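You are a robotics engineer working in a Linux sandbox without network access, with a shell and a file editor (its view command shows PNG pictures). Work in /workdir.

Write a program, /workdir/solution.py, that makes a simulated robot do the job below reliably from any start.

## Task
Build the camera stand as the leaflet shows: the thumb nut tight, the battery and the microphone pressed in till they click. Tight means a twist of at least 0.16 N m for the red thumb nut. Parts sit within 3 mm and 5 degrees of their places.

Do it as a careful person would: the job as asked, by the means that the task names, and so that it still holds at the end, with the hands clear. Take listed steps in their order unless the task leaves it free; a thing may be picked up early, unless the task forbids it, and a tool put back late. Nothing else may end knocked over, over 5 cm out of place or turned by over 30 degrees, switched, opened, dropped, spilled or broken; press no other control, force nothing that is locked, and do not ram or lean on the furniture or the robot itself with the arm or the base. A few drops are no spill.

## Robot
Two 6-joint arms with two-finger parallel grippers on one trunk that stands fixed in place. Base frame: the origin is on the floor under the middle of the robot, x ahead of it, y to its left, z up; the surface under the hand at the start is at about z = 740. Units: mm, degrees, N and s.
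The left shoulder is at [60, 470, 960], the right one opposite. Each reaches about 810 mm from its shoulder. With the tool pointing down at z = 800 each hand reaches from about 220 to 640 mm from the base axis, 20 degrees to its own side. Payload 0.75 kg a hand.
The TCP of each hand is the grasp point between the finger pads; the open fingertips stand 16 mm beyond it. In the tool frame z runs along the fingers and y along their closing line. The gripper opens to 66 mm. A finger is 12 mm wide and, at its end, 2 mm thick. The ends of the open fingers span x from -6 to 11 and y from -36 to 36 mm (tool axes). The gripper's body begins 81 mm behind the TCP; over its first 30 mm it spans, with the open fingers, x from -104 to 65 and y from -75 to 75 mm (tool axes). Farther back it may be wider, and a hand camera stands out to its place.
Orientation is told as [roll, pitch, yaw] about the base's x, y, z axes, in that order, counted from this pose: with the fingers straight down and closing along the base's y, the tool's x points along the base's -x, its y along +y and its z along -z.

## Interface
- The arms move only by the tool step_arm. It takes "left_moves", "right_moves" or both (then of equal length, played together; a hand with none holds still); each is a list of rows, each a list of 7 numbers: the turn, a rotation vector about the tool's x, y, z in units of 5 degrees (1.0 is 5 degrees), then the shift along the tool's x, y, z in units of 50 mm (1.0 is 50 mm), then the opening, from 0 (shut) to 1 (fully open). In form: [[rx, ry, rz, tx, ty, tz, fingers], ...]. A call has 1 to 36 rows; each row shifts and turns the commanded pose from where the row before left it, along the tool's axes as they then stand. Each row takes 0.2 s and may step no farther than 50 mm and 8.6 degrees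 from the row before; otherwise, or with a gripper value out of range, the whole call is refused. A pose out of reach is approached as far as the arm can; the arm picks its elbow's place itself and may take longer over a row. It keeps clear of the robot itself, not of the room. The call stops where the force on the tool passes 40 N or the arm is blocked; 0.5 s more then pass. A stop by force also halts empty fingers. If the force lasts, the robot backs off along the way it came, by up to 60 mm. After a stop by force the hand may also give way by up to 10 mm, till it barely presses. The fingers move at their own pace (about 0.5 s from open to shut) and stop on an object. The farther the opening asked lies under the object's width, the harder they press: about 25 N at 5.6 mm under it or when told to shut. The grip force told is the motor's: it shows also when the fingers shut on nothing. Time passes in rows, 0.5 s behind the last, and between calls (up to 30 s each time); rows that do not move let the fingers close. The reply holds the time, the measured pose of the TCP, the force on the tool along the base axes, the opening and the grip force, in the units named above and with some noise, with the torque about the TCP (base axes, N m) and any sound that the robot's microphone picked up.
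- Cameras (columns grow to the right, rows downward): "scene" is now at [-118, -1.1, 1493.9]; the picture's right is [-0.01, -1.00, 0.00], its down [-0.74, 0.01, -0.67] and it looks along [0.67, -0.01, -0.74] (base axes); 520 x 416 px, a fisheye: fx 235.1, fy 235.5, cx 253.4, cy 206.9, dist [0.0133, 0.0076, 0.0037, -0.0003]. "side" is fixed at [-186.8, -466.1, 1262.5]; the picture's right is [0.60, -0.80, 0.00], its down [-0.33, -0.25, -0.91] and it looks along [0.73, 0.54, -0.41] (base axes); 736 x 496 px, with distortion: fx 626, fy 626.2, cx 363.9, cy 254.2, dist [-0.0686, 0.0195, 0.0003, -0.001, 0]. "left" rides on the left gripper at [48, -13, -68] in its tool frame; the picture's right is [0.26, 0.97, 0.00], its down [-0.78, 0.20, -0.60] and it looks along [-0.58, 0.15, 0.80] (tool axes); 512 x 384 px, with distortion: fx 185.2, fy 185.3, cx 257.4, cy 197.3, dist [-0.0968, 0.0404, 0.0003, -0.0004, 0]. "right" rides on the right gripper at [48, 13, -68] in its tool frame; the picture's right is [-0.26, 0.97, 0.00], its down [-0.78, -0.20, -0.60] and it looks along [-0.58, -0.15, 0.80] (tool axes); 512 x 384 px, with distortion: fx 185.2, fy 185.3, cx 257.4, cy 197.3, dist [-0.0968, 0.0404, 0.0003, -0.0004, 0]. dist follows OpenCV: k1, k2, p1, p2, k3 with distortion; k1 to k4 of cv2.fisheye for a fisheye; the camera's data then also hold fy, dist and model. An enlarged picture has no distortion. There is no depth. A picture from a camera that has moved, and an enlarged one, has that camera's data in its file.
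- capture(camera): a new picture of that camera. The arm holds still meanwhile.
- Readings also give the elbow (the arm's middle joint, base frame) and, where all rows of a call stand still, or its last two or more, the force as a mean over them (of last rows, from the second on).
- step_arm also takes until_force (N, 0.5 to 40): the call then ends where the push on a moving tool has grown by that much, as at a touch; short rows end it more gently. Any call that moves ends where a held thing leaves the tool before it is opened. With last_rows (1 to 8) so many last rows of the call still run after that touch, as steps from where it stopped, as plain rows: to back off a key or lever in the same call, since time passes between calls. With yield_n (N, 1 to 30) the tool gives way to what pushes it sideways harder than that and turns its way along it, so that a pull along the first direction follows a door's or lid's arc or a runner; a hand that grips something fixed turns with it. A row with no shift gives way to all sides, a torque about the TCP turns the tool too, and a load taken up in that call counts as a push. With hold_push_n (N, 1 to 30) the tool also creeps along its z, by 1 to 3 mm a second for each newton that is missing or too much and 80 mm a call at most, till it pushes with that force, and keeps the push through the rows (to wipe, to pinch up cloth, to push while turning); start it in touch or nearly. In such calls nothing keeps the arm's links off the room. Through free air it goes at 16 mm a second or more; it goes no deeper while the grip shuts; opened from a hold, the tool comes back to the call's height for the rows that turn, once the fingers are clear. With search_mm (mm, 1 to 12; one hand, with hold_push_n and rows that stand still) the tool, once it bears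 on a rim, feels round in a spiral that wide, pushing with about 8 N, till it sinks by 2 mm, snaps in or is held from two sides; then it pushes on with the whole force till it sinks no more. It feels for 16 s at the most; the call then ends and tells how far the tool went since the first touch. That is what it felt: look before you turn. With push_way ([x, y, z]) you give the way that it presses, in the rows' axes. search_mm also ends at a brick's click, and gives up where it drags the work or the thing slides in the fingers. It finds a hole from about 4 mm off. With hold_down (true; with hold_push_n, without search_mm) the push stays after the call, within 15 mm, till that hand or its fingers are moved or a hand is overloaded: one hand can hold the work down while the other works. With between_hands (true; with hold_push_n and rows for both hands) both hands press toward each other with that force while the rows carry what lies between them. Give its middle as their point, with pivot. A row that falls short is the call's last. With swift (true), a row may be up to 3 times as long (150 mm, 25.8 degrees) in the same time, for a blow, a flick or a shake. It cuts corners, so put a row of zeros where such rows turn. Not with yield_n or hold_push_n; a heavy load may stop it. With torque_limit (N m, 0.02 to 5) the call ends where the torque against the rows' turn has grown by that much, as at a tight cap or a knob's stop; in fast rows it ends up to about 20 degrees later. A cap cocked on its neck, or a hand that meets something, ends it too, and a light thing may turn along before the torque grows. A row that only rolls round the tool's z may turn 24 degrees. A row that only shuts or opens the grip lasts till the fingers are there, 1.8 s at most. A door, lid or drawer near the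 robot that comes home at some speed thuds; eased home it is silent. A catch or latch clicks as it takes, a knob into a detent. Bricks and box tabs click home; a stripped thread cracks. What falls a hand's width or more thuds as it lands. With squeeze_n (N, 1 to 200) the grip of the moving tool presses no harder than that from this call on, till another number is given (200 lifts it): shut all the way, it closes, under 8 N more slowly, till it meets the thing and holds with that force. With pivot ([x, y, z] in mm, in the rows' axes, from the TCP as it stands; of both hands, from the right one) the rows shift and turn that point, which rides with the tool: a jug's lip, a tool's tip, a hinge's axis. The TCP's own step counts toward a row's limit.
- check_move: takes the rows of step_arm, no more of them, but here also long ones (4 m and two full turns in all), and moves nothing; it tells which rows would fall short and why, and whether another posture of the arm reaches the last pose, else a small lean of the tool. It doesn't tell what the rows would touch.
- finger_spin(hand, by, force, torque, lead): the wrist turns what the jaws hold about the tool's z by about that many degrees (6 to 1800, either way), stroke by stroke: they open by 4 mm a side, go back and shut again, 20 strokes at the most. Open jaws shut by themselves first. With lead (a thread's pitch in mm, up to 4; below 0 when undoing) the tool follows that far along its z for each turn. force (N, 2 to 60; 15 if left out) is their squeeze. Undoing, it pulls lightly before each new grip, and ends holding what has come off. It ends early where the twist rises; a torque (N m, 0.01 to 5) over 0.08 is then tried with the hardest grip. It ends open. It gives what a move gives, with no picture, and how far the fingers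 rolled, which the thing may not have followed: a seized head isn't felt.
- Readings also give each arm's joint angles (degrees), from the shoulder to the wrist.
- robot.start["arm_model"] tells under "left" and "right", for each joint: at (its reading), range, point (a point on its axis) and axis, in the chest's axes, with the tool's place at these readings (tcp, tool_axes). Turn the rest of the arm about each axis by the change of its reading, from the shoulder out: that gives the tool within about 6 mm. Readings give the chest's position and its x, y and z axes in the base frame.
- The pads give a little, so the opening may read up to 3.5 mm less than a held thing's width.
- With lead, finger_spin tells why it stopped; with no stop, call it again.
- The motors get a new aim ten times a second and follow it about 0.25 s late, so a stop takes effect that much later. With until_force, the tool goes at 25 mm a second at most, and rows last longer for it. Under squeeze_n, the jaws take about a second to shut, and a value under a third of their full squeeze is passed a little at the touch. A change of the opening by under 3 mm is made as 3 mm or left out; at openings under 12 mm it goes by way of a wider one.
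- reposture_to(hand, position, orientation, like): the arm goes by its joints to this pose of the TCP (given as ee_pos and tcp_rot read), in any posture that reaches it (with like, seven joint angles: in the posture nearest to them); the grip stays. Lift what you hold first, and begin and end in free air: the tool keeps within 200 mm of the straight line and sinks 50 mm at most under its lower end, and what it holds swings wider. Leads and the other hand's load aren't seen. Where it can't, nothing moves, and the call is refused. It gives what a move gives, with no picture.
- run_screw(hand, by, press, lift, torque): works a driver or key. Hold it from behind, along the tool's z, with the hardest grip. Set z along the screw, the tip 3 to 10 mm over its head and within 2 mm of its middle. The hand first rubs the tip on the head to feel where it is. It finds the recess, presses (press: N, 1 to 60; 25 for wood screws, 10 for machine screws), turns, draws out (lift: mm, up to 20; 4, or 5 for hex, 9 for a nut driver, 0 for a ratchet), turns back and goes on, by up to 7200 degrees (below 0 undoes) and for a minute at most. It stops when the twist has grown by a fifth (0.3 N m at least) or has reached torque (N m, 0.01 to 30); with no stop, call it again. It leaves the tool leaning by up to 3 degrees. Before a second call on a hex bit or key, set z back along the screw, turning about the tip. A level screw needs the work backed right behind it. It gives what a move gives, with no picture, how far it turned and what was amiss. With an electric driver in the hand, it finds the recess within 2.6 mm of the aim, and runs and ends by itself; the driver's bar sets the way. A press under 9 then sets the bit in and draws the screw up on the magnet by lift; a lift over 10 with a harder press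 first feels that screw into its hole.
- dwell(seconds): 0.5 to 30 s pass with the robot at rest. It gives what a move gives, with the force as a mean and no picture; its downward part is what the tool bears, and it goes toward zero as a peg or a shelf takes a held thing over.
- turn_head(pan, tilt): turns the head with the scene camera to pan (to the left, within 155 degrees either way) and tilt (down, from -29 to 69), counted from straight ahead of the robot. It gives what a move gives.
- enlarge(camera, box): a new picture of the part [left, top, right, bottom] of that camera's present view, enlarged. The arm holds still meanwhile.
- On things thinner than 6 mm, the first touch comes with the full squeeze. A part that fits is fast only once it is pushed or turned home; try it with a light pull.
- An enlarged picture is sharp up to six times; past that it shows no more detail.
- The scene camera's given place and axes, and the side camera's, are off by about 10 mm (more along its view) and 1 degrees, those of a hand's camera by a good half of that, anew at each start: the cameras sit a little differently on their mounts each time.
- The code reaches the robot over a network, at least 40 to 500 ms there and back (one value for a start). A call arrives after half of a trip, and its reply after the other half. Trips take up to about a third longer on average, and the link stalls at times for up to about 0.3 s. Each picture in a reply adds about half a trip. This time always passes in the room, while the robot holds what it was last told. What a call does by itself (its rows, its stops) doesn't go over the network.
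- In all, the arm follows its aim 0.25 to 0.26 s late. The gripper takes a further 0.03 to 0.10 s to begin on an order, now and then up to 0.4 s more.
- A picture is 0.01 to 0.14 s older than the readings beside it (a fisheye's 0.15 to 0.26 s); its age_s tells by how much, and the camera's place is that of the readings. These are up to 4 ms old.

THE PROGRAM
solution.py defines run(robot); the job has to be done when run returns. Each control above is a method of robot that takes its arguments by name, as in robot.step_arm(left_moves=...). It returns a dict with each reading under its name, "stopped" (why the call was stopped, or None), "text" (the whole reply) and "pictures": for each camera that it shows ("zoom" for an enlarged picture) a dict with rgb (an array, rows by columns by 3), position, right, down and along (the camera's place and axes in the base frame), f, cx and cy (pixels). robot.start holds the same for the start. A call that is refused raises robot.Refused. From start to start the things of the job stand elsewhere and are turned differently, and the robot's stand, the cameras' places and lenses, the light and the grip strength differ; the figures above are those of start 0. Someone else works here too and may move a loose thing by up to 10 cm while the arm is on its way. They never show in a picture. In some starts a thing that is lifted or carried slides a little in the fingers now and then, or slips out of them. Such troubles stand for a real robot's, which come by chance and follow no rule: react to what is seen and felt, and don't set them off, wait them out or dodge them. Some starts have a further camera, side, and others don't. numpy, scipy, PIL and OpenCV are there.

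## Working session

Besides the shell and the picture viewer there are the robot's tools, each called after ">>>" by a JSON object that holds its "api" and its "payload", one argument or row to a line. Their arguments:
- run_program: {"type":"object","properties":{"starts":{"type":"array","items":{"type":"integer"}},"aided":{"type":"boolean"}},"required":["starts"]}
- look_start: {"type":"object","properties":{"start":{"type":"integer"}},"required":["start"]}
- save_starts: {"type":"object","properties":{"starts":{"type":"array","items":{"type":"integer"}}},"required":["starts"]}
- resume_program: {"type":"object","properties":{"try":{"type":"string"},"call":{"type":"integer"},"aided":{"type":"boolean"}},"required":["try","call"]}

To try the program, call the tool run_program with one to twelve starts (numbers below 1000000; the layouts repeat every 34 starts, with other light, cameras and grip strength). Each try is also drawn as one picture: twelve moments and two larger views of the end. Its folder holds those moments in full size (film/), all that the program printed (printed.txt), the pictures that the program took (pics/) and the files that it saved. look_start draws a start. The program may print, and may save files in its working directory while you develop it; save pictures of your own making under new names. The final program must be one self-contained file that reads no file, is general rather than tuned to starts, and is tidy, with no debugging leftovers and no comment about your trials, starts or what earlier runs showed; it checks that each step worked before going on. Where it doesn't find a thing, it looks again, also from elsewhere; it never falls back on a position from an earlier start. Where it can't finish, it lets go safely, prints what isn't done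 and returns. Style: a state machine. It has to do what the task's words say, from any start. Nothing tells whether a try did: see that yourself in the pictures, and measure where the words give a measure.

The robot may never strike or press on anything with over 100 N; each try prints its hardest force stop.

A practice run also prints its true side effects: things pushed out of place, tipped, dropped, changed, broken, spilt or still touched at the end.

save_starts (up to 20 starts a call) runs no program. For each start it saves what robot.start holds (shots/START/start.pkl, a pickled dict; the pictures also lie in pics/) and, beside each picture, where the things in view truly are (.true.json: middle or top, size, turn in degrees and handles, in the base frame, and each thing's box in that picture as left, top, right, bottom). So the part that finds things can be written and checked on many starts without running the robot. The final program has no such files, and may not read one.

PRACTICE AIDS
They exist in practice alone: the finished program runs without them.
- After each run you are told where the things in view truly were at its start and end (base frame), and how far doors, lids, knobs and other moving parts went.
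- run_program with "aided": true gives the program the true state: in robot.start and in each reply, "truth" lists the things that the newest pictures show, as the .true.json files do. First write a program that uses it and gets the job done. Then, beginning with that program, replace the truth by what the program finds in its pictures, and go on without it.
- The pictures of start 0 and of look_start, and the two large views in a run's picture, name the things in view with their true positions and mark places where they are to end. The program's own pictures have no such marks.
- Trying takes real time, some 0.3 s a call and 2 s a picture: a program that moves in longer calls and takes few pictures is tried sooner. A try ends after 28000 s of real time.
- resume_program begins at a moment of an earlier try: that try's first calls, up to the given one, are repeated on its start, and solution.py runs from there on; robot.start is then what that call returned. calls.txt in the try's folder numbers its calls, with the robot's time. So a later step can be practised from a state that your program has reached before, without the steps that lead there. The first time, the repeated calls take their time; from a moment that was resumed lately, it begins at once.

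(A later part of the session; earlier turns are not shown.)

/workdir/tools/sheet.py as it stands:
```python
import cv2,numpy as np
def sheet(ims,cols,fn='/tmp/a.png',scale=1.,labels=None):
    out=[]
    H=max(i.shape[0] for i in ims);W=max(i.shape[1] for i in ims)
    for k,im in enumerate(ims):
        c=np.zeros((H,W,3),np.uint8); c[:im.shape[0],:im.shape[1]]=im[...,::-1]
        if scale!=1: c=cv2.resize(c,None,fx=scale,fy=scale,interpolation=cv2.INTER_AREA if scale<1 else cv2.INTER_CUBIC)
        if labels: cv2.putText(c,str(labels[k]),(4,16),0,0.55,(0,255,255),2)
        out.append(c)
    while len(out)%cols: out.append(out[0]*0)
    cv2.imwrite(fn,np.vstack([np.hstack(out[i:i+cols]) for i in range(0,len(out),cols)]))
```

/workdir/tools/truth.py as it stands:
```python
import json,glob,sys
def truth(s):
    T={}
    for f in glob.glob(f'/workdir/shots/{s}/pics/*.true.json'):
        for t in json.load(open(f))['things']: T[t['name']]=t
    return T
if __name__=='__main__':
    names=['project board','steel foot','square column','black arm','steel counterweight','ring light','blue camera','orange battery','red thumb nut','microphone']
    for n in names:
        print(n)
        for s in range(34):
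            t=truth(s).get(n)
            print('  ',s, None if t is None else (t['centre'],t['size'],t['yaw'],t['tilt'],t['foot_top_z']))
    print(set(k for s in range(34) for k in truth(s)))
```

```bash
cd /workdir; cat src/00_head.py src/10_geom.py src/20_mesh.py src/30_parts.py
```

```text
"""Builds the camera stand of the leaflet with two arms.

The parts are known as simple meshes. They are found and followed by fitting those meshes to the
pictures; the fixed board is the reference that calibrates the cameras and the soft arms. A state
machine takes each part through look, pick, (re-lay), fit and check, in the leaflet's order.
Units: mm, degrees, N. Poses are 4 x 4 matrices.
"""
import functools
import itertools

import cv2
import numpy as np
from scipy.spatial.transform import Rotation

# ---------------------------------------------------------------- geometry

UP = np.array([0.0, 0.0, 1.0])


def unit(v):
    v = np.asarray(v, float)
    return v / np.maximum(np.linalg.norm(v, axis=-1, keepdims=True), 1e-12)


def skew(v):
    return np.array([[0, -v[2], v[1]], [v[2], 0, -v[0]], [-v[1], v[0], 0.0]])


def exp_rot(w):
    """Rotation matrix of a rotation vector in degrees."""
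    angle = np.radians(np.linalg.norm(w))
    K = skew(unit(w))
    return np.eye(3) + np.sin(angle) * K + (1 - np.cos(angle)) * K @ K


def log_rot(R):
    return Rotation.from_matrix(R).as_rotvec(degrees=True)


def axis_rot(axis, degrees):
    """Rotations about x, y or z (axis 0, 1, 2); degrees may be an array."""
    a = np.radians(np.asarray(degrees, float))
    i, j = (axis + 1) % 3, (axis + 2) % 3
    R = np.zeros(a.shape + (3, 3))
    R[..., axis, axis] = 1
    R[..., i, i] = R[..., j, j] = np.cos(a)
    R[..., j, i] = np.sin(a)
    R[..., i, j] = -np.sin(a)
    return R


def rot_x(a):
    return axis_rot(0, a)


def rot_y(a):
    return axis_rot(1, a)


def rot_z(a):
    return axis_rot(2, a)


def rot_between(a, b):
    """The shortest rotation that takes direction a to direction b."""
    axis = np.cross(unit(a), unit(b))
    if np.linalg.norm(axis) < 1e-9:
        axis = np.cross(unit(a), np.eye(3)[1 if abs(unit(a)[1]) < 0.9 else 0])
    return exp_rot(unit(axis) * angle_between(a, b))


def angle_between(a, b):
    return float(np.degrees(np.arccos(np.clip(unit(a) @ unit(b), -1, 1))))


def frame(R=np.eye(3), p=(0, 0, 0)):
    R, p = np.asarray(R, float), np.asarray(p, float)
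    T = np.zeros(np.broadcast_shapes(R.shape[:-2], p.shape[:-1]) + (4, 4))
    T[..., :3, :3], T[..., :3, 3], T[..., 3, 3] = R, p, 1
    return T


def shift(x=0.0, y=0.0, z=0.0):
    return frame(p=(x, y, z))


def inv(T):
    R = np.swapaxes(T[..., :3, :3], -1, -2)
    return frame(R, -(R @ T[..., :3, 3:])[..., 0])


def apply(T, points):
    return np.asarray(points, float) @ T[:3, :3].T + T[:3, 3]


def twist(x, centre):
    """The motion that shifts by x[:3] and turns by x[3:] about centre."""
    R = exp_rot(x[3:])
    return frame(R, centre + x[:3] - R @ centre)


def twist_between(A, B, centre):
    """The twist about centre that takes pose A to pose B."""
    D = B @ inv(A)
    return np.r_[apply(D, centre) - centre, log_rot(D[:3, :3])]


def gap(A, B):
    """Distance and angle between two poses."""
    x = twist_between(A, B, A[:3, 3])
    return float(np.linalg.norm(x[:3])), float(np.linalg.norm(x[3:]))


def blend(A, B, t):
    return twist(t * twist_between(A, B, A[:3, 3]), A[:3, 3]) @ A


def spread(mm, degrees):
    """Covariance of a twist with these standard deviations."""
    return np.diag(np.r_[np.broadcast_to(mm, 3), np.broadcast_to(degrees, 3)].astype(float) ** 2)


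# ---------------------------------------------------------------- meshes

def rect(half_x, half_y, z, x=0.0, y=0.0):
    return np.array([[x + i * half_x, y + j * half_y, z] for i, j in ((1, 1), (-1, 1), (-1, -1), (1, -1))], float)


def octagon(half_x, half_y, cut, z):
    """A rectangle with its corners cut off."""
    quarter = np.array([[half_x, half_y - cut, z], [half_x - cut, half_y, z]], float)
    half = np.r_[quarter, quarter[::-1] * [-1, 1, 1]]
    return np.r_[half, half * [-1, -1, 1]]


def circle(radius, z, x=0.0, y=0.0, n=32):
    a = np.arange(n) * 2 * np.pi / n
    return np.c_[x + radius * np.cos(a), y + radius * np.sin(a), np.full(n, float(z))]


class Mesh:
    """Quads with a colour each, and the edges between them."""

    def __init__(self):
        self.quads, self.normals, self.colours = np.zeros((0, 4, 3)), np.zeros((0, 3)), np.zeros(0, int)
        self.ends, self.sides, self.sharp = np.zeros((0, 2, 3)), np.zeros((0, 2), int), np.zeros(0, bool)

    def loft(self, colour, *rings, hollow=False, edges=True):
        """Adds a solid through these outlines: up its outside, and down the inside if it is hollow."""
        rings = list(rings)
        if hollow:
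            rings.append(rings[0])
        else:
            rings = [rings[0] * 0 + rings[0].mean(0)] + rings + [rings[-1] * 0 + rings[-1].mean(0)]
        R = np.array(rings)
        S = np.roll(R, -1, 1)
        quads = np.stack([R[:-1], S[:-1], S[1:], R[1:]], 2)
        normals = unit(np.cross(quads[:, :, 2] - quads[:, :, 0], quads[:, :, 3] - quads[:, :, 1]))
        index = len(self.quads) + np.arange(quads[..., 0, 0].size).reshape(quads.shape[:2])
        self.quads = np.concatenate([self.quads, quads.reshape(-1, 4, 3)])
        self.normals = np.concatenate([self.normals, normals.reshape(-1, 3)])
        self.colours = np.r_[self.colours, np.full(index.size, colour)]
        if edges:
            ends = np.concatenate([quads[:, :, [0, 1]], quads[:, :, [0, 3]]]).reshape(-1, 2, 3)
            beside = np.concatenate([np.roll(index, 1, 0), np.roll(index, 1, 1)])
            sides = np.c_[np.tile(index.ravel(), 2), beside.ravel()]
            bend = np.sum(self.normals[sides[:, 0]] * self.normals[sides[:, 1]], 1)
            keep = (np.linalg.norm(ends[:, 1] - ends[:, 0], axis=1) > 1e-6) & (bend < 0.99999)
            self.ends = np.concatenate([self.ends, ends[keep]])
            self.sides = np.concatenate([self.sides, sides[keep]])
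            self.sharp = np.r_[self.sharp, bend[keep] < 0.94]
        return self

    def box(self, colour, x0, x1, y0, y1, z0, z1, **options):
        half, middle = (abs(x1 - x0) / 2, abs(y1 - y0) / 2), ((x0 + x1) / 2, (y0 + y1) / 2)
        return self.loft(colour, rect(*half, z0, *middle), rect(*half, z1, *middle), **options)

    def lathe(self, colour, *profile, x=0.0, y=0.0, n=32, **options):
        return self.loft(colour, *[circle(r, z, x, y, n) for r, z in profile], **options)

    def stack(self, colour, *profile, x=0.0, y=0.0, **options):
        return self.loft(colour, *[rect(a, b, z, x, y) for a, b, z in profile], **options)

    def block(self, colour, half_x, half_y, z0, z1, bevel):
        """Adds a box with all its edges bevelled."""
        end, side = (half_x - bevel, half_y - bevel, 0.01), (half_x, half_y, bevel)
        return self.loft(colour, octagon(*end, z0), octagon(*side, z0 + bevel), octagon(*side, z1 - bevel),
                         octagon(*end, z1))

    def decal(self, colour, outline):
        """Adds a flat print; its outline is an edge wherever it faces the camera."""
        first = len(self.quads)
        following = np.roll(outline, -1, 0)
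        middle = outline * 0 + outline.mean(0)
        self.quads = np.concatenate([self.quads, np.stack([outline, following, middle, middle], 1)])
        self.normals = np.concatenate([self.normals, unit(np.cross(outline - middle, following - middle))])
        self.colours = np.r_[self.colours, np.full(len(outline), colour)]
        self.ends = np.concatenate([self.ends, np.stack([outline, following], 1)])
        self.sides = np.concatenate([self.sides, np.repeat(first + np.arange(len(outline)), 2).reshape(-1, 2)])
        self.sharp = np.r_[self.sharp, np.ones(len(outline), bool)]
        return self

    def surface(self, spacing):
        """Points spread over the surface, and the quad that each lies on."""
        q = self.quads
        area = np.linalg.norm(np.cross(q[:, 2] - q[:, 0], q[:, 3] - q[:, 1]), axis=1) / 2
        count = int(area.sum() / spacing ** 2) + 1
        k = np.arange(count) + 0.5
        which = np.searchsorted(np.cumsum(area), k * area.sum() / count)
        q = q[which]
        w0, w1 = np.linalg.norm(q[:, 1] - q[:, 0], axis=1), np.linalg.norm(q[:, 2] - q[:, 3], axis=1)
        u, t = (k * 0.7548777 % 1)[:, None], k * 0.5698403 % 1
        v = (t * (w0 + w1) / (w0 + np.sqrt(w0 ** 2 + t * (w1 ** 2 - w0 ** 2)) + 1e-9))[:, None]
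        return (q[:, 0] * (1 - u) + q[:, 1] * u) * (1 - v) + (q[:, 3] * (1 - u) + q[:, 2] * u) * v, which


def cast(rays, solids):
    """Depth (in ray lengths) at which rays from the origin first meet the (mesh, pose) pairs,
    with the number of that pair and of its quad."""
    rays = np.asarray(rays, np.float32)
    depth = np.full(len(rays), np.inf, np.float32)
    owner, face = np.full(len(rays), -1), np.zeros(len(rays), int)
    for number, (mesh, T) in enumerate(solids):
        quads, normals = apply(T, mesh.quads), mesh.normals @ T[:3, :3].T
        offset = np.sum(quads[:, 0] * normals, 1)
        front = np.flatnonzero(offset < -1e-6)
        if not len(front):
            continue
        middle = (quads.max((0, 1)) + quads.min((0, 1))) / 2
        radius = np.linalg.norm(quads - middle, axis=2).max()
        near = np.flatnonzero(np.linalg.norm(np.cross(unit(rays), middle), axis=1) < radius)
        quads = quads[front]
        walls = np.cross(np.roll(quads, -1, 1), quads).astype(np.float32)
        inside = np.ones((len(near), len(front)), bool)
        for k in range(4):
            inside &= rays[near] @ walls[:, k].T >= -1e-4
        i, j = np.nonzero(inside)
        i, j = near[i], front[j]
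        d = offset[j] / np.minimum(np.sum(rays[i] * normals[j], 1), -1e-9)
        order = np.argsort(-d)
        order = order[d[order] < depth[i[order]]]
        depth[i[order]], owner[i[order]], face[i[order]] = d[order], number, j[order]
    return depth, owner, face


# ---------------------------------------------------------------- the kit
# The world frame is the board's: its origin lies on the table under the board's middle, x points
# away from the robot and y to its left.

WOOD, GREEN, BLACK, WHITE, RED, ORANGE, BLUE, STEEL = range(8)
MAT, FOOT = 9.0, 19.0
SOCKET, TRAY, GRID = (-5.0, 44.8), (-5.0, 106.9), (-5.0, -63.6)
COLUMN_HOLDER = (75.0, 362.0)
CRADLE, PIN = 110.2, -62.1
# Flat tops of the board and of what is fixed on it: x, y, half sizes, height.
TERRACES = [(0, 0, 150, 395, MAT), (-5, 2.5, 68, 127.5, FOOT), (*SOCKET, 19, 19, 53), (*TRAY, 32, 17, 29),
            (-79.6, -206.3, 18, 24, 24.5), (85.3, -345.7, 14, 14, 27), (*COLUMN_HOLDER, 20, 20, 39)]


def ground(points, margin=0.0, terraces=TERRACES):
    """Height of the table or the board under these points."""
    height = np.zeros(np.shape(points)[:-1])
    for x, y, half_x, half_y, top in terraces:
        over = (np.abs(points[..., 0] - x) < half_x + margin) & (np.abs(points[..., 1] - y) < half_y + margin)
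        height[over] = top
    return height


def floor(points):
    """The same without the small things that stand on the board."""
    return ground(points, terraces=TERRACES[:2])


def board_mesh():
    mesh = Mesh().box(WOOD, -150, 150, -395, 395, 0, 7.2).decal(GREEN, rect(144, 389.2, MAT - 0.3))
    mesh.stack(BLACK, (68, 127.5, MAT), (68, 127.5, FOOT - 1), (67, 126.5, FOOT), x=-5, y=2.5)
    mesh.decal(WHITE, rect(55.7, 55.7, FOOT + 0.1, *GRID)).decal(RED, circle(6.5, FOOT + 0.2, *GRID, n=16))
    mesh.stack(BLACK, (18.9, 18.9, FOOT), (18.9, 18.9, 53), (11.7, 11.7, 53), (10.3, 10.3, 51.6), (10.3, 10.3, FOOT),
               x=SOCKET[0], y=SOCKET[1], hollow=True)
    mesh.stack(BLACK, (32.1, 16.9, FOOT), (32.1, 16.9, 28.8), (29.6, 14.6, 28.8), (28.3, 13.3, 27.5),
               (28.3, 13.3, FOOT), x=TRAY[0], y=TRAY[1], hollow=True)
    for x, y, half_x, half_y, top in TERRACES[4:]:
        mesh.stack(WOOD, (half_x, half_y, MAT), (half_x, half_y, top), x=x, y=y)
    return mesh.decal(WOOD, circle(13.9, TERRACES[4][4] + 0.1, *TERRACES[4][:2]))


def column_mesh():
    mesh = Mesh().stack(STEEL, (10, 10, 0), (10, 10, 140))
    mesh.stack(STEEL, (7.05, 7.05, 140), (7.05, 7.05, 160.4), (5.5, 5.5, 162))
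    return mesh.lathe(STEEL, (4, 162), (4, 173), (3, 174), n=16)


def arm_mesh():
    mesh = Mesh().box(BLACK, -77.8, -14.9, -10.8, 10.8, 0, 7.2).box(BLACK, 14.9, CRADLE - 33.9, -10.8, 10.8, 0, 7.2)
    mesh.stack(BLACK, (14.9, 14.9, 0), (14.9, 14.9, 22), (7.3, 7.3, 22), (7.3, 7.3, 0), hollow=True)
    mesh.lathe(STEEL, (4.05, 7.2), (4.05, 33.2), (2.7, 37), x=PIN, n=16)
    mesh.stack(BLACK, (33.9, 24.9, 0), (33.9, 24.9, 17.2), (32, 23, 17.2), (30.5, 21.5, 15.7), (30.5, 21.5, 0),
               x=CRADLE, hollow=True)
    a = np.radians(np.arange(0, 360, 15))
    hole = np.c_[np.cos(a), np.sin(a), 0 * a]
    rim = hole / np.maximum(np.abs(hole[:, :1]) / 30.5, np.abs(hole[:, 1:2]) / 21.5) + [CRADLE, 0, 0]
    hole = 14.8 * hole + [CRADLE, 0, 0]
    mesh.loft(BLACK, rim, rim + 6.9 * UP, hole + 6.9 * UP, hole, hollow=True, edges=False)
    mesh.lathe(BLACK, (14.81, 0), (14.81, 6.9), (14.8, 6.9), (14.8, 0), x=CRADLE, n=24, hollow=True)
    for turn, inner in ((0, 33.9), (90, 24.9), (180, None), (270, 24.9)):
        T = frame(rot_z(turn), (CRADLE, 0, 0))
        if inner:
            mesh.loft(BLACK, *[apply(T, rect((69 - inner) / 2, 5.8, z, (69 + inner) / 2)) for z in (0, 7)])
        mesh.loft(BLACK, *[apply(T, rect(half, 5.8, z, 69 - half)) for half, z in ((2.2, 7), (2.2, 13.8), (1, 16))])
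    return mesh


def camera_mesh():
    mesh = Mesh().block(BLUE, 30, 21, 13, 43, 1.5).lathe(BLACK, (10.5, 0), (12, 1.5), (12, 13))
    mesh.decal(BLACK, rect(10, 14.9, 43.1, 17.1)).decal(BLACK, rect(10, 14.9, 43.1, -17.1))
    return mesh.decal(STEEL, circle(4.1, 43.1, n=16)).decal(BLACK, circle(2.4, 43.2, n=16))


def microphone_mesh():
    mesh = Mesh().lathe(WOOD, (0.8, 0), (1.7, 1.5), (1.7, 14), n=12).lathe(STEEL, (8, 14), (8, 34), n=24)
    return mesh.lathe(BLACK, (8.7, 34), (12, 37.3), (12, 54), (8.3, 60), n=24)


def tube_mesh(colour, *profile, n=32):
    return Mesh().lathe(colour, *profile, hollow=True, n=n)


class Part:
    """A part of the kit, and what is known of it at present.

    anchor: the middle of its main patch of colour. order: how many turns about its z leave it the same.
    ups: its directions that can point up when it lies about; the steady ones come first.
    pinches: (point, closing axis, width) for the fingertips. seat: its pose on the part named base.
    travel: how far it moves from the first touch to its seat. fastening: what is done to it there.
    """

    def __init__(self, name, mesh, colour, anchor, order, ups, steady, pinches, base, seat, travel, fastening=None):
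        self.name, self.mesh, self.colour, self.anchor = name, mesh, colour, np.array(anchor, float)
        self.order, self.ups, self.steady, self.pinches = order, unit(ups), steady, pinches
        self.base, self.seat, self.travel, self.fastening = base, seat, travel, fastening
        self.corners = np.unique(mesh.quads.reshape(-1, 3).round(2), axis=0)
        self.skin = mesh.surface(3.0)[0]
        self.dabs, faces = mesh.surface(3.0 * np.sqrt(len(self.skin) / 150))
        self.dab_colours = mesh.colours[faces]
        self.radius = np.linalg.norm(self.corners - self.anchor, axis=1).max()
        self.twins = frame(rot_z(np.arange(order) * 360 / order))
        self.pose = None
        self.seated = self.fastened = False

    @property
    def round(self):
        return self.order > 4

    def middle(self, pose=None):
        return apply(self.pose if pose is None else pose, self.anchor)

    def lying(self, up, yaw, x, y):
        """Its pose when it lies with its anchor over x, y."""
        R = rot_z(yaw) @ rot_between(up, UP)
        height = floor(np.array([x, y])) - ((self.corners - self.anchor) @ R[2]).min()
        return frame(R, (x, y, height)) @ shift(*-self.anchor)

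    def yaws(self, up, step):
        """The turns about the vertical that give different looks."""
        if up[2] > 0.999:
            return [0.0] if self.round else np.arange(0, 360 / self.order, step)
        return np.arange(0, 360, step)

    def nearest_twin(self, pose, like):
        """Of the poses that look the same as pose, the one nearest to like."""
        M = pose[:3, :3].T @ like[:3, :3]
        turn = np.degrees(np.arctan2(M[1, 0] - M[0, 1], M[0, 0] + M[1, 1]))
        if not self.round:
            turn = np.round(turn * self.order / 360) * 360 / self.order
        return pose @ frame(rot_z(turn))


def make_kit():
    """The parts in the leaflet's order."""
    X, Y, Z = np.eye(3)
    return [
        Part("battery", Mesh().block(ORANGE, 28, 13, 0, 26, 1.3), ORANGE, (0, 0, 13), 2, [Z, Y, X, -Z], 2,
             [((0, 0, 21), Y, 26), ((0, 0, 21), X, 56), ((0, 0, 13), X, 56), ((0, 0, 13), Z, 26)],
             None, shift(*TRAY, FOOT), 10, "click"),
        Part("column", column_mesh(), STEEL, (0, 0, 80), 4, [Z, X], 2,
             [((0, 0, 85), Y, 20), ((0, 0, 120), Y, 20)], None, shift(*SOCKET, FOOT), 34),
        Part("arm", arm_mesh(), BLACK, (CRADLE, 0, 9), 1, [Z], 1,
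             [((0, 0, 13), Y, 30), ((0, 0, 18), X, 30)], "column", frame(rot_z(-90), (0, 0, 140)), 34),
        Part("thumb nut", tube_mesh(RED, (15, 0), (15, 14.5), (4.4, 14.5), (4.4, 0)), RED, (0, 0, 7), 24, [Z, X], 1,
             [((0, 0, 11), Y, 30)], "column", shift(0, 0, 162), 12, "thread"),
        Part("counterweight", tube_mesh(STEEL, (19, 0), (19, 24), (5.5, 24), (4.3, 22.8), (4.3, 0)), STEEL,
             (0, 0, 12), 24, [Z, X], 1, [((0, 0, 14), Y, 38)], "arm", shift(PIN, 0, 7.2), 30),
        Part("ring light", tube_mesh(STEEL, (64, 0), (64, 17), (63, 18), (46.6, 18), (45.6, 17), (45.6, 0), n=64),
             STEEL, (0, 0, 14), 36, [Z], 1, [((0, 54.8, 13), Y, 18.4)], "arm", shift(CRADLE, 0, 7), 9),
        Part("camera", camera_mesh(), BLUE, (0, 0, 28), 2, [Z, Y, X, -Z, (0, 0.81, 0.59), (0.58, 0, 0.81)], 3,
             [((0, 0, 34), Y, 42), ((0, 0, 34), X, 60), ((0, 0, 28), X, 60), ((20, 0, 28), Z, 30)],
             "arm", shift(CRADLE, 0, -6.1), 13),
        Part("microphone", microphone_mesh(), BLACK, (0, 0, 46), 24, [X, (0.95, 0, -0.3), (0.75, 0, 0.66), Z], 1,
             [((0, 0, 44), Y, 24)], "camera", shift(0, 0, 29), 14, "click"),
    ]
```

```bash
cd /workdir; cat src/40_vision.py src/50_find.py; cat tools/dev.py exp/tfind.py
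```

```text
# ---------------------------------------------------------------- fitting meshes to pictures

def lookup(image, u, v):
    """Interpolated values of an image at arrays of columns and rows."""
    shape = np.shape(u)
    u, v = (np.asarray(a, np.float32).reshape(-1, shape[-1]) for a in (u, v))
    values = cv2.remap(image, u, v, cv2.INTER_LINEAR, borderMode=cv2.BORDER_REPLICATE)
    return values.reshape(shape + image.shape[2:])


def ramp(x, zero, one):
    return np.clip((x - zero) / (one - zero), 0, 1)


def colour_maps(rgb):
    """How well each pixel agrees with each of the kit's colours, after a white balance on the table."""
    image = cv2.GaussianBlur(rgb.astype(np.float32), (0, 0), 0.8)
    pale = image.min(2)
    white = np.median(image[pale >= np.percentile(pale, 85)], 0)
    white = np.clip(white / white.mean(), 0.88, 1.12) * max(white.mean(), 130)
    hue, saturation, value = cv2.split(cv2.cvtColor((image / white).astype(np.float32), cv2.COLOR_RGB2HSV))
    saturation = saturation * value / (value + 0.08)

    def tint(middle, half, least):
        off = np.abs((hue - middle + 180) % 360 - 180)
        return ramp(off, half + 6, half) * ramp(saturation, 0.6 * least, least)

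    plain = ramp(saturation, 0.34, 0.22)
    black = ramp(saturation, 0.45, 0.3) * ramp(value, 0.6, 0.3)
    return np.array([tint(42, 9, 0.3), tint(135, 30, 0.22), black, plain * ramp(value, 0.8, 0.92), tint(0, 8, 0.5),
                     tint(26, 8, 0.45), tint(195, 12, 0.4), np.maximum(plain, black)], np.float32)


class View:
    """An undistorted picture, with the best known pose of its camera."""

    def __init__(self, picture, pose, nodes=()):
        self.rgb = picture["rgb"]
        self.f, self.centre = picture["f"], np.array([picture["cx"], picture["cy"]]) - 0.5
        self.size = np.array(self.rgb.shape[1::-1])
        self.pose, self.nodes = pose, nodes
        self.covers = []
        self.hidden = np.zeros(self.rgb.shape[:2], np.uint8)
        tone = cv2.GaussianBlur(np.sqrt(self.rgb.astype(np.float32) + 12) * 16, (0, 0), 0.9)
        self.dx = cv2.Sobel(tone, cv2.CV_32F, 1, 0, scale=0.125)
        self.dy = cv2.Sobel(tone, cv2.CV_32F, 0, 1, scale=0.125)
        self.grain = max(1.2, 2.5 * float(np.median(np.linalg.norm(self.dx, axis=2))))
        self.maps = {}

    def colours(self):
        return colour_maps(self.rgb)

    def pixels(self, local):
        return local[..., :2] / np.maximum(local[..., 2:], 1.0) * self.f + self.centre

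    def project(self, points):
        return self.pixels(apply(inv(self.pose), points))

    def rays(self, uv):
        """Directions, in the camera's axes, through these pixels."""
        xy = (np.asarray(uv, float) - self.centre) / self.f
        return np.concatenate([xy, np.ones(xy.shape[:-1] + (1,))], -1)

    def on_plane(self, uv, z):
        rays = self.rays(uv) @ self.pose[:3, :3].T
        return self.pose[:3, 3] + rays * (z - self.pose[2, 3]) / np.minimum(rays[..., 2:], -1e-3)

    def shows(self, uv, margin=3):
        inside = np.all((uv > margin) & (uv < self.size - 1 - margin), -1)
        ij = np.clip(uv + 0.5, 0, self.size - 1).astype(int)
        return inside & (self.hidden[ij[..., 1], ij[..., 0]] == 0)

    def values(self, maps, layers, uv, elsewhere=0.0):
        """Values of a stack of maps at these pixels."""
        u, v = (np.clip(uv[..., k] + 0.5, 0, self.size[k] - 1).astype(int) for k in range(2))
        return np.where(self.shows(uv, 0), maps[layers, v, u], elsewhere)

    def unblocked(self, points, bodies):
        """Which of these points no body hides."""
        to_camera = inv(self.pose)
        local = apply(to_camera, points)
        depth = cast(local, [(b.mesh, to_camera @ b.pose) for b in bodies + self.covers])[0]
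        return (depth > 1 - 0.5 / np.maximum(local[:, 2], 1)) & (local[:, 2] > 25)

    def cover(self, mesh, pose, margin):
        """Masks out what a roughly known thing near the camera hides."""
        quads = apply(inv(self.pose) @ pose, mesh.quads)
        mask = np.zeros_like(self.hidden)
        for quad in quads[quads[:, :, 2].min(1) > 1]:
            cv2.fillConvexPoly(mask, np.clip(self.pixels(quad), -20000, 20000).astype(np.int32), 1)
        self.hidden |= cv2.dilate(mask, np.ones((2 * int(margin) + 1,) * 2, np.uint8))

    def strength(self, across, along):
        g = np.maximum(np.linalg.norm(across, axis=-1) - np.linalg.norm(along, axis=-1), 0)
        return g * g / (g * g + (2 * self.grain) ** 2), g

    def edge_maps(self, reach):
        """For eight directions, how strong an edge lies within about reach pixels."""
        if reach not in self.maps:
            if reach == 0:
                turns = [(np.float32(np.cos(a)), np.float32(np.sin(a))) for a in np.arange(8) * np.pi / 8]
                maps = [self.strength(c * self.dx + s * self.dy, 1.5 * (c * self.dy - s * self.dx))[0]
                        * (cv2.dilate(self.hidden, np.ones((3, 3), np.uint8)) == 0) for c, s in turns]
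            else:
                kernel = cv2.getStructuringElement(cv2.MORPH_ELLIPSE, (reach | 1,) * 2)
                maps = [cv2.GaussianBlur(cv2.dilate(cv2.GaussianBlur(m, (0, 0), 1.0), kernel), (0, 0), 0.6 * reach)
                        for m in self.edge_maps(0)]
            self.maps[reach] = np.array(maps, np.float32)
        return self.maps[reach]


class Body:
    """A mesh at a pose. In a fit it moves with the sum of the twists that nodes names."""

    def __init__(self, mesh, pose, nodes=(), fitted=True):
        self.mesh, self.pose, self.nodes, self.fitted = mesh, pose, nodes, fitted


class Outline:
    """Points on the edges of one body that one view shows, and how they move with a twist."""

    def __init__(self, view, body, others, centre, count, whole=False):
        mesh, to_camera = body.mesh, inv(view.pose)
        T = to_camera @ body.pose
        facing = np.sum(apply(T, mesh.quads[:, 0]) * (mesh.normals @ T[:3, :3].T), 1) < 0
        first, second = facing[mesh.sides].T
        edges = np.flatnonzero((first != second) | (mesh.sharp & first))
        ends = apply(T, mesh.ends[edges])
        steps = np.ceil(np.linalg.norm(ends[:, 1] - ends[:, 0], axis=1) / 0.7).astype(int)
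        which = np.repeat(np.arange(len(edges)), steps)
        t = (np.arange(len(which)) - np.repeat(np.cumsum(steps) - steps, steps) + 0.5) / steps[which]
        run = (ends[:, 1] - ends[:, 0])[which]
        points = ends[which, 0] + t[:, None] * run
        uv = view.pixels(points)
        tangent = view.pixels(points + run / steps[which, None]) - uv
        usable = (view.shows(uv) | whole) & (points[:, 2] > 25)
        length = np.cumsum(np.linalg.norm(tangent, axis=1) * usable)
        spacing = max(3.0, length[-1] / count) if len(length) else 3.0
        keep = np.flatnonzero(np.diff(np.floor(length / spacing), prepend=0) > 0)
        keep = keep[view.unblocked(apply(view.pose, points[keep]), others)]
        self.view, self.body, self.spacing = view, body, spacing
        self.edge, self.t, self.uv = edges[which[keep]], t[keep], uv[keep]
        self.normal = unit(tangent[keep][:, ::-1] * [1, -1])
        points = points[keep]
        self.turn = np.round(np.arctan2(self.normal[:, 1], self.normal[:, 0]) * 8 / np.pi).astype(int) % 8
        self.points = apply(view.pose, points)
        flow = np.zeros((len(keep), 2, 3))
        flow[:, 0, 0] = flow[:, 1, 1] = 1
        flow[:, :, 2] = -points[:, :2] / points[:, 2:]
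        flow = (flow * view.f / points[:, 2, None, None]) @ to_camera[:3, :3]
        self.flow = np.concatenate([flow, np.radians(np.cross((self.points - centre)[:, None], flow))], 2)

    def peaks(self, reach):
        """Offsets along the normals at which the picture has edges, and their strengths."""
        view, n = self.view, self.normal
        offsets = np.arange(-reach - 1, reach + 2)
        uv = self.uv[:, None] + offsets[:, None] * n[:, None]
        dx = dy = 0
        for side in (-1.5, 0, 1.5):
            at = uv + side * (n[:, ::-1] * [1, -1])[:, None]
            dx = dx + lookup(view.dx, at[..., 0], at[..., 1]) / 3
            dy = dy + lookup(view.dy, at[..., 0], at[..., 1]) / 3
        nx, ny = n[:, 0, None, None], n[:, 1, None, None]
        strength, g = view.strength(nx * dx + ny * dy, nx * dy - ny * dx)
        before, middle, after = g[:, :-2], g[:, 1:-1], g[:, 2:]
        top = (middle > before) & (middle >= after) & view.shows(uv[:, 1:-1], 1)
        fraction = 0.5 * (before - after) / np.minimum(before - 2 * middle + after, -1e-6)
        strength = strength[:, 1:-1] * top * (middle / (middle + 15)) ** 0.3
        best = np.argsort(-strength, 1)[:, :6]
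        return (np.take_along_axis(offsets[1:-1] + fraction * top, best, 1), np.take_along_axis(strength, best, 1))


class Fit:
    """Moves bodies and cameras, within a prior, until the meshes' edges lie on the pictures' edges."""

    def __init__(self, views, bodies, priors, centre, count=350):
        self.views, self.bodies, self.centre, self.count = views, bodies, np.array(centre, float), count
        self.slots = {name: slice(6 * i, 6 * i + 6) for i, name in enumerate(priors)}
        self.prior = np.zeros((6 * len(priors),) * 2)
        for name, covariance in priors.items():
            self.prior[self.slots[name], self.slots[name]] = covariance + np.eye(6) * 1e-8
        self.things = [thing for thing in views + bodies + [c for v in views for c in v.covers]]
        self.start = [thing.pose for thing in self.things]
        self.x, self.covariance = np.zeros(len(self.prior)), self.prior
        self.support = {}

    def mixer(self, nodes):
        M = np.zeros((6, len(self.x)))
        for name in nodes:
            if name in self.slots:
                M[:, self.slots[name]] += np.eye(6)
        return M

    def motion(self, name):
        return twist(self.x[self.slots[name]], self.centre)

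    def set(self, x):
        self.x = x
        for thing, pose in zip(self.things, self.start):
            for name in reversed(thing.nodes):
                if name in self.slots:
                    pose = self.motion(name) @ pose
            thing.pose = pose

    def outlines(self, count):
        found = []
        for view in self.views:
            for body in self.bodies:
                M = self.mixer(body.nodes) - self.mixer(view.nodes)
                if body.fitted and M.any():
                    outline = Outline(view, body, self.bodies, self.centre, count)
                    if len(outline.uv) > 3:
                        outline.flow = outline.flow @ M
                        found.append(outline)
        return found

    def search(self, tries=1500):
        """Coarse-to-fine random search of the prior; gives a few distinct best guesses."""
        outlines = self.outlines(self.count // 3)
        if not outlines:
            return [self.x]
        rng = np.random.default_rng(0)
        root = np.linalg.cholesky(self.prior)
        blur = max(np.sqrt(np.mean(np.sum((o.flow @ root) ** 2, (1, 2)))) for o in outlines)
        z, scale = np.linalg.solve(root, self.x)[None], 1.2
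        while True:
            reach = int(np.clip(2 ** np.round(np.log2(blur * scale / 3)), 1, 16))
            noise = scale * rng.standard_normal((tries, len(root)))
            noise[:len(z)] = 0
            z = z[np.arange(tries) % len(z)] + noise
            moves = (z @ root.T - self.x).astype(np.float32)
            score = -0.5 * np.sum(z * z, 1) * (0.6 if reach < 3 else 0.15)
            for o in outlines:
                maps = o.view.edge_maps(reach)
                u, v = (np.clip(o.uv[:, k] + 0.5 + moves @ o.flow[:, k].T, 0, o.view.size[k] - 1).astype(int)
                        for k in range(2))
                score += maps[o.turn, v, u].sum(1) * min(o.spacing, 12) / 8
            z = z[np.argsort(-score)]
            if blur * scale < 2.5:
                break
            z, scale = z[:40], scale * 0.6
        flow = np.concatenate([np.einsum("nk,nkp->np", o.normal, o.flow) for o in outlines]) @ root
        best = [z[0]]
        for guess in z[1:300]:
            if len(best) < 3 and min(np.sqrt(np.mean((flow @ (guess - b)) ** 2)) for b in best) > 2.5:
                best.append(guess)
        return [root @ b for b in best]

    def refine(self, widths):
        """Matches edges within ever narrower widths (pixels); gives a score of the result."""
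        outlines = self.outlines(self.count)
        self.support = {}
        if not outlines:
            return 0.0
        J = np.concatenate([np.einsum("nk,nkp->np", o.normal, o.flow) for o in outlines])
        offset, strength = (np.concatenate(a) for a in zip(*[o.peaks(int(2.5 * widths[0]) + 2) for o in outlines]))
        worth = np.concatenate([np.full(len(o.uv), min(o.spacing, 12) / 12) for o in outlines])
        stiffness, step = np.linalg.inv(self.prior), np.zeros(len(self.x))
        for width in np.repeat(widths, 3):
            miss = offset - (J @ step)[:, None]
            match = strength * np.exp(-0.5 * (miss / width) ** 2)
            weight = match / (match.sum(1, keepdims=True) + 0.12) * worth[:, None] / max(width, 1.0) ** 2
            H = J.T @ (J * weight.sum(1)[:, None]) + stiffness
            step = step + np.linalg.solve(H, J.T @ np.sum(weight * miss, 1) - stiffness @ (self.x + step))
        self.set(self.x + step)
        self.covariance = np.linalg.inv(H)
        hits = np.minimum(1.5 * np.max(strength * np.exp(-0.5 * (miss / 1.2) ** 2), 1), 1)
        for o, part in zip(outlines, np.split(hits, np.cumsum([len(o.uv) for o in outlines]))):
            self.support[o.view, o.body] = (part.sum() * o.spacing, len(part) * o.spacing)
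        return float(np.sum(hits * worth)) - 0.5 * self.x @ stiffness @ self.x

    def solve(self, search=True):
        results = []
        for guess in self.search() if search else [self.x]:
            self.set(guess)
            results.append((self.refine((3.0, 2.0, 1.4)), self.x))
        self.set(max(results, key=lambda result: result[0])[1])
        self.score = self.refine((1.6, 1.1, 0.8))
        return self

    def matched(self, body=None, view=None):
        """The share of a body's visible edges that lie on an edge, and their length in pixels."""
        found = [s for (v, b), s in self.support.items() if body in (None, b) and view in (None, v)]
        hit, length = np.sum(found, 0) if found else (0.0, 0.0)
        return hit / max(length, 1.0), hit


# ---------------------------------------------------------------- finding things

BOARD = Body(board_mesh(), np.eye(4))
TABLE = 740.0
ZONE = (-240, 280, -540, 540)


def find_board(view):
    """Moves a view from the base frame into the board's frame; tells whether it shows the board."""
    green = cv2.morphologyEx((view.colours[GREEN] > 0.5).astype(np.uint8), cv2.MORPH_OPEN, np.ones((2, 2), np.uint8))
    joined = cv2.morphologyEx(green, cv2.MORPH_CLOSE, np.ones((9, 9), np.uint8))
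    count, labels, stats, _ = cv2.connectedComponentsWithStats(joined)
    if count < 2:
        return False
    rows, columns = np.nonzero(labels == 1 + np.argmax(stats[1:, cv2.CC_STAT_AREA]))
    points = view.on_plane(np.c_[columns, rows], TABLE + MAT)[:, :2].astype(np.float32)
    (x, y), (a, b), yaw = cv2.minAreaRect(points)
    yaw = (yaw + (90 if a > b else 0) + 90) % 180 - 90
    view.pose = inv(frame(rot_z(yaw), (x, y, TABLE))) @ view.pose
    view.nodes = ("scene",)
    fit = Fit([view], [BOARD], {"scene": spread(15, 1.5)}, np.zeros(3), count=700).solve().solve(search=False)
    return fit.matched()[0] > 0.4


def rough_guesses(part, view, zone):
    """Slides the part's resting poses over the table; gives (score, pose) where they suit the picture."""
    step = 4.0 + part.radius / 30
    spots = np.stack(np.meshgrid(np.arange(*zone[:2], step), np.arange(*zone[2:], step), [0.0]), -1).reshape(-1, 3)
    spots[:, 2] = floor(spots)
    to_camera = inv(view.pose)
    local = apply(to_camera, spots + min(part.anchor[2], 15) * UP)
    uv = view.pixels(local)
    scale = view.f / np.median(local[view.shows(uv), 2]) if view.shows(uv).any() else 1.0
    if part.colour == STEEL:
        lure = cv2.blur(view.edge_maps(0).max(0), (int(scale * min(part.radius, 70) * 2) + 1,) * 2) * 6
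    else:
        lure = cv2.blur(view.colours[part.colour], (int(scale * 24) + 1,) * 2)
    keep = (view.values(lure[None], 0, uv) > 0.2) & (local[:, 2] > 60)
    spots, local = spots[keep], local[keep]
    cells = np.unique(np.round(local[:, :2] / local[:, 2:] / 0.4), axis=0, return_inverse=True)[1].ravel()
    found = []
    for cell in np.unique(cells):
        here = spots[cells == cell]
        middle = here.mean(0)
        middle[2] = floor(middle)
        moves = ((here - middle) @ to_camera[:3, :3].T).astype(np.float32)[:, None]
        reach = int(np.clip(2 ** np.round(np.log2(view.f / apply(to_camera, middle)[2] * step * 0.8)), 2, 16))
        edges = view.edge_maps(reach) - 0.5 * view.edge_maps(reach).mean(0)
        for up in part.ups:
            for yaw in part.yaws(up, 360 / np.ceil(part.radius * 0.7)):
                body = Body(part.mesh, part.lying(up, yaw, *middle[:2]))
                outline = Outline(view, body, [body], middle, 60, whole=True)
                dabs = apply(body.pose, part.dabs)
                seen = np.flatnonzero(view.unblocked(dabs, [body]))[::2]
                if len(outline.points) < 10 or len(seen) < 5:
                    continue
                at = view.pixels(apply(to_camera, dabs[seen]).astype(np.float32) + moves)
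                colour = view.values(view.colours, part.dab_colours[seen], at, 0.3).mean(1)
                good = np.flatnonzero(colour >= 0.6 * colour.max())
                at = view.pixels(apply(to_camera, outline.points).astype(np.float32) + moves[good])
                score = (view.values(edges, outline.turn, at, 0.1).mean(1) + 0.1) * colour[good]
                for _ in range(3):
                    best = np.argmax(score)
                    found.append((score[best], shift(*(here[good[best]] - middle)) @ body.pose))
                    score[np.linalg.norm(here[good] - here[good[best]], axis=1) < 30] = 0
    return found


def colour_match(part, pose, views, others):
    """How well the colours agree where the part shows, and the largest share of it that one view shows."""
    body, dabs = Body(part.mesh, pose), apply(pose, part.dabs)
    values, share = [np.zeros(0)], 0.0
    for view in views:
        uv = view.project(dabs)
        if view.shows(uv).any():
            facing = view.unblocked(dabs, [body])
            seen = facing & view.shows(uv) & view.unblocked(dabs, others)
            values.append(view.values(view.colours, part.dab_colours[seen], uv[seen]))
            share = max(share, seen.sum() / max(facing.sum(), 1))
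    values = np.concatenate(values)
    return (values.mean() if len(values) else 0.0), share


def set_down(part, pose, eye):
    """Slides a pose along the line of sight till the part rests on the table or the board."""
    ray = part.middle(pose) - eye
    for _ in range(2):
        points = apply(pose, part.skin)
        pose = shift(*(ray / ray[2] * (floor(points) - points[:, 2]).max())) @ pose
    return pose


def weigh(part, pose, views, others, doubt):
    """Fits the part near pose; gives how well it then suits the pictures (0 to 1), and its pose."""
    views = [view for view in views if view.shows(view.project(apply(pose, part.dabs))).mean() > 0.2]
    body = Body(part.mesh, pose, ("part",))
    fit = Fit(views, [body] + others, {"part": doubt}, part.middle(pose), count=160).solve()
    colour, share = colour_match(part, body.pose, views, others)
    return fit.matched(body)[0] * colour * min(1.0, share / 0.6), body.pose


def find(part, views, others, zone=ZONE, barred=()):
    """Looks for a part anywhere in a zone; gives how well the best guess suits the pictures, and its pose."""
    guesses = sorted((g for view in views for g in rough_guesses(part, view, zone)), key=lambda g: -g[0])
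    tried, results = [], [(0.0, None)]
    for score, pose in guesses:
        near = [p for p in tried if np.linalg.norm(part.middle(p) - part.middle(pose)) < 20]
        if len(tried) == 10 or score < 0.45 * guesses[0][0]:
            break
        if len(near) > 4 or any(gap(p, part.nearest_twin(pose, p))[1] < 25 for p in near) \
                or any(np.linalg.norm(part.middle(pose) - spot) < 25 for spot in barred):
            continue
        tried.append(pose)
        turn = min(10.0, 400 / part.radius)
        results.append(weigh(part, pose, views, others, spread((4, 4, 3), turn)))
    return max(results, key=lambda result: result[0])


import sys,glob,pickle,json,time,os
sys.path.insert(0,'/workdir/tools')
from sheet import sheet
from truth import truth
for _f in sorted(glob.glob('/workdir/src/*.py')): exec(compile(open(_f).read(),_f,'exec'))
np.set_printoptions(precision=2,suppress=True,linewidth=170)
def told(p):
    R=np.c_[p['right'],p['down'],p['along']]; U,_,V=np.linalg.svd(R); return frame(U@V,p['position'])
def pinhole(p):
    if 'dist' not in p: return p
    K=np.array([[p['f'],0,p['cx']-.5],[0,p['fy'],p['cy']-.5],[0,0,1]]); N=K.copy(); N[0,0]=N[1,1]=175
    h,w=p['rgb'].shape[:2]
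    m=cv2.initUndistortRectifyMap(K,np.array(p['dist']),None,N,(w,h),cv2.CV_32FC1)
    q=dict(p); q['rgb']=cv2.remap(p['rgb'],*m,cv2.INTER_CUBIC); q['f']=175; q.pop('dist'); return q
def overlay(v,bodies,gamma=0.6,scale=1,col=(255,0,255),crop=None):
    im=(255*(v.rgb/255.)**gamma).astype(np.uint8)
    e=cv2.morphologyEx(v.hidden,cv2.MORPH_GRADIENT,np.ones((2,2),np.uint8)); im[e>0]=(0,255,255)
    if scale!=1: im=cv2.resize(im,None,fx=scale,fy=scale,interpolation=cv2.INTER_CUBIC)
    for b in bodies:
        o=Outline(v,b,bodies,np.zeros(3),5000)
        for u in (o.uv+.5)*scale-.5:
            im[int(round(u[1])),int(round(u[0]))]=col
    return im
exec(open('/workdir/tools/dev.py').read())
NAME={'battery':'orange battery','column':'square column','arm':'black arm','thumb nut':'red thumb nut','counterweight':'steel counterweight','ring light':'ring light','camera':'blue camera','microphone':'microphone'}
def load(s):
    L=pickle.load(open(glob.glob(f'runs/01[023]_start{s}/log.pkl')[0],'rb'))
    w=View(L[0]['pic'],told(L[0]['pic'])); ok=find_board(w); fix=w.pose@inv(told(L[0]['pic']))
    V=[View(l['pic'],fix@told(l['pic']),('scene',)) for l in L[1:]]
    f=Fit(V,[BOARD],{'scene':spread(4,.4)},np.zeros(3),count=600).solve().solve(False)
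    for v in V: v.nodes=()
    return V,f,ok
if __name__=='__main__':
  ims=[]
  for s in map(int,sys.argv[1:]):
    t0=time.time(); V,f,ok=load(s); TR=truth(s); B=np.array(TR['project board']['centre'])*[1,1,0]+[0,0,740]
    out=f'{s:2d} {ok} {f.matched()[0]:.2f} {time.time()-t0:.1f}s |'; kit=make_kit(); others=[BOARD]
    for p in kit:
        t0=time.time()
        if p.name=='column': q,T=weigh(p,shift(*COLUMN_HOLDER,MAT),V,others,spread(1,1.5))
        else: q,T=find(p,V,others)
        t=TR[NAME[p.name]]
        if T is None: out+=f' {p.name[:3]} NONE |'; continue
        c=apply(T,(p.corners.min(0)+p.corners.max(0))/2); e=np.linalg.norm(c+B-t['centre']); tilt=angle_between(T[:3,2],UP)
        out+=f' {p.name[:3]} {q:.2f} e{e:.0f}{"!!" if e>10 else ""} t{tilt:.0f}/{t["tilt"]} {time.time()-t0:.0f}s |'
        others.append(Body(p.mesh,T))
    print(out,flush=True)
    ims+=[overlay(v,others,gamma=.8) for v in V]
  sheet(ims[:12],6,scale=.6)
```

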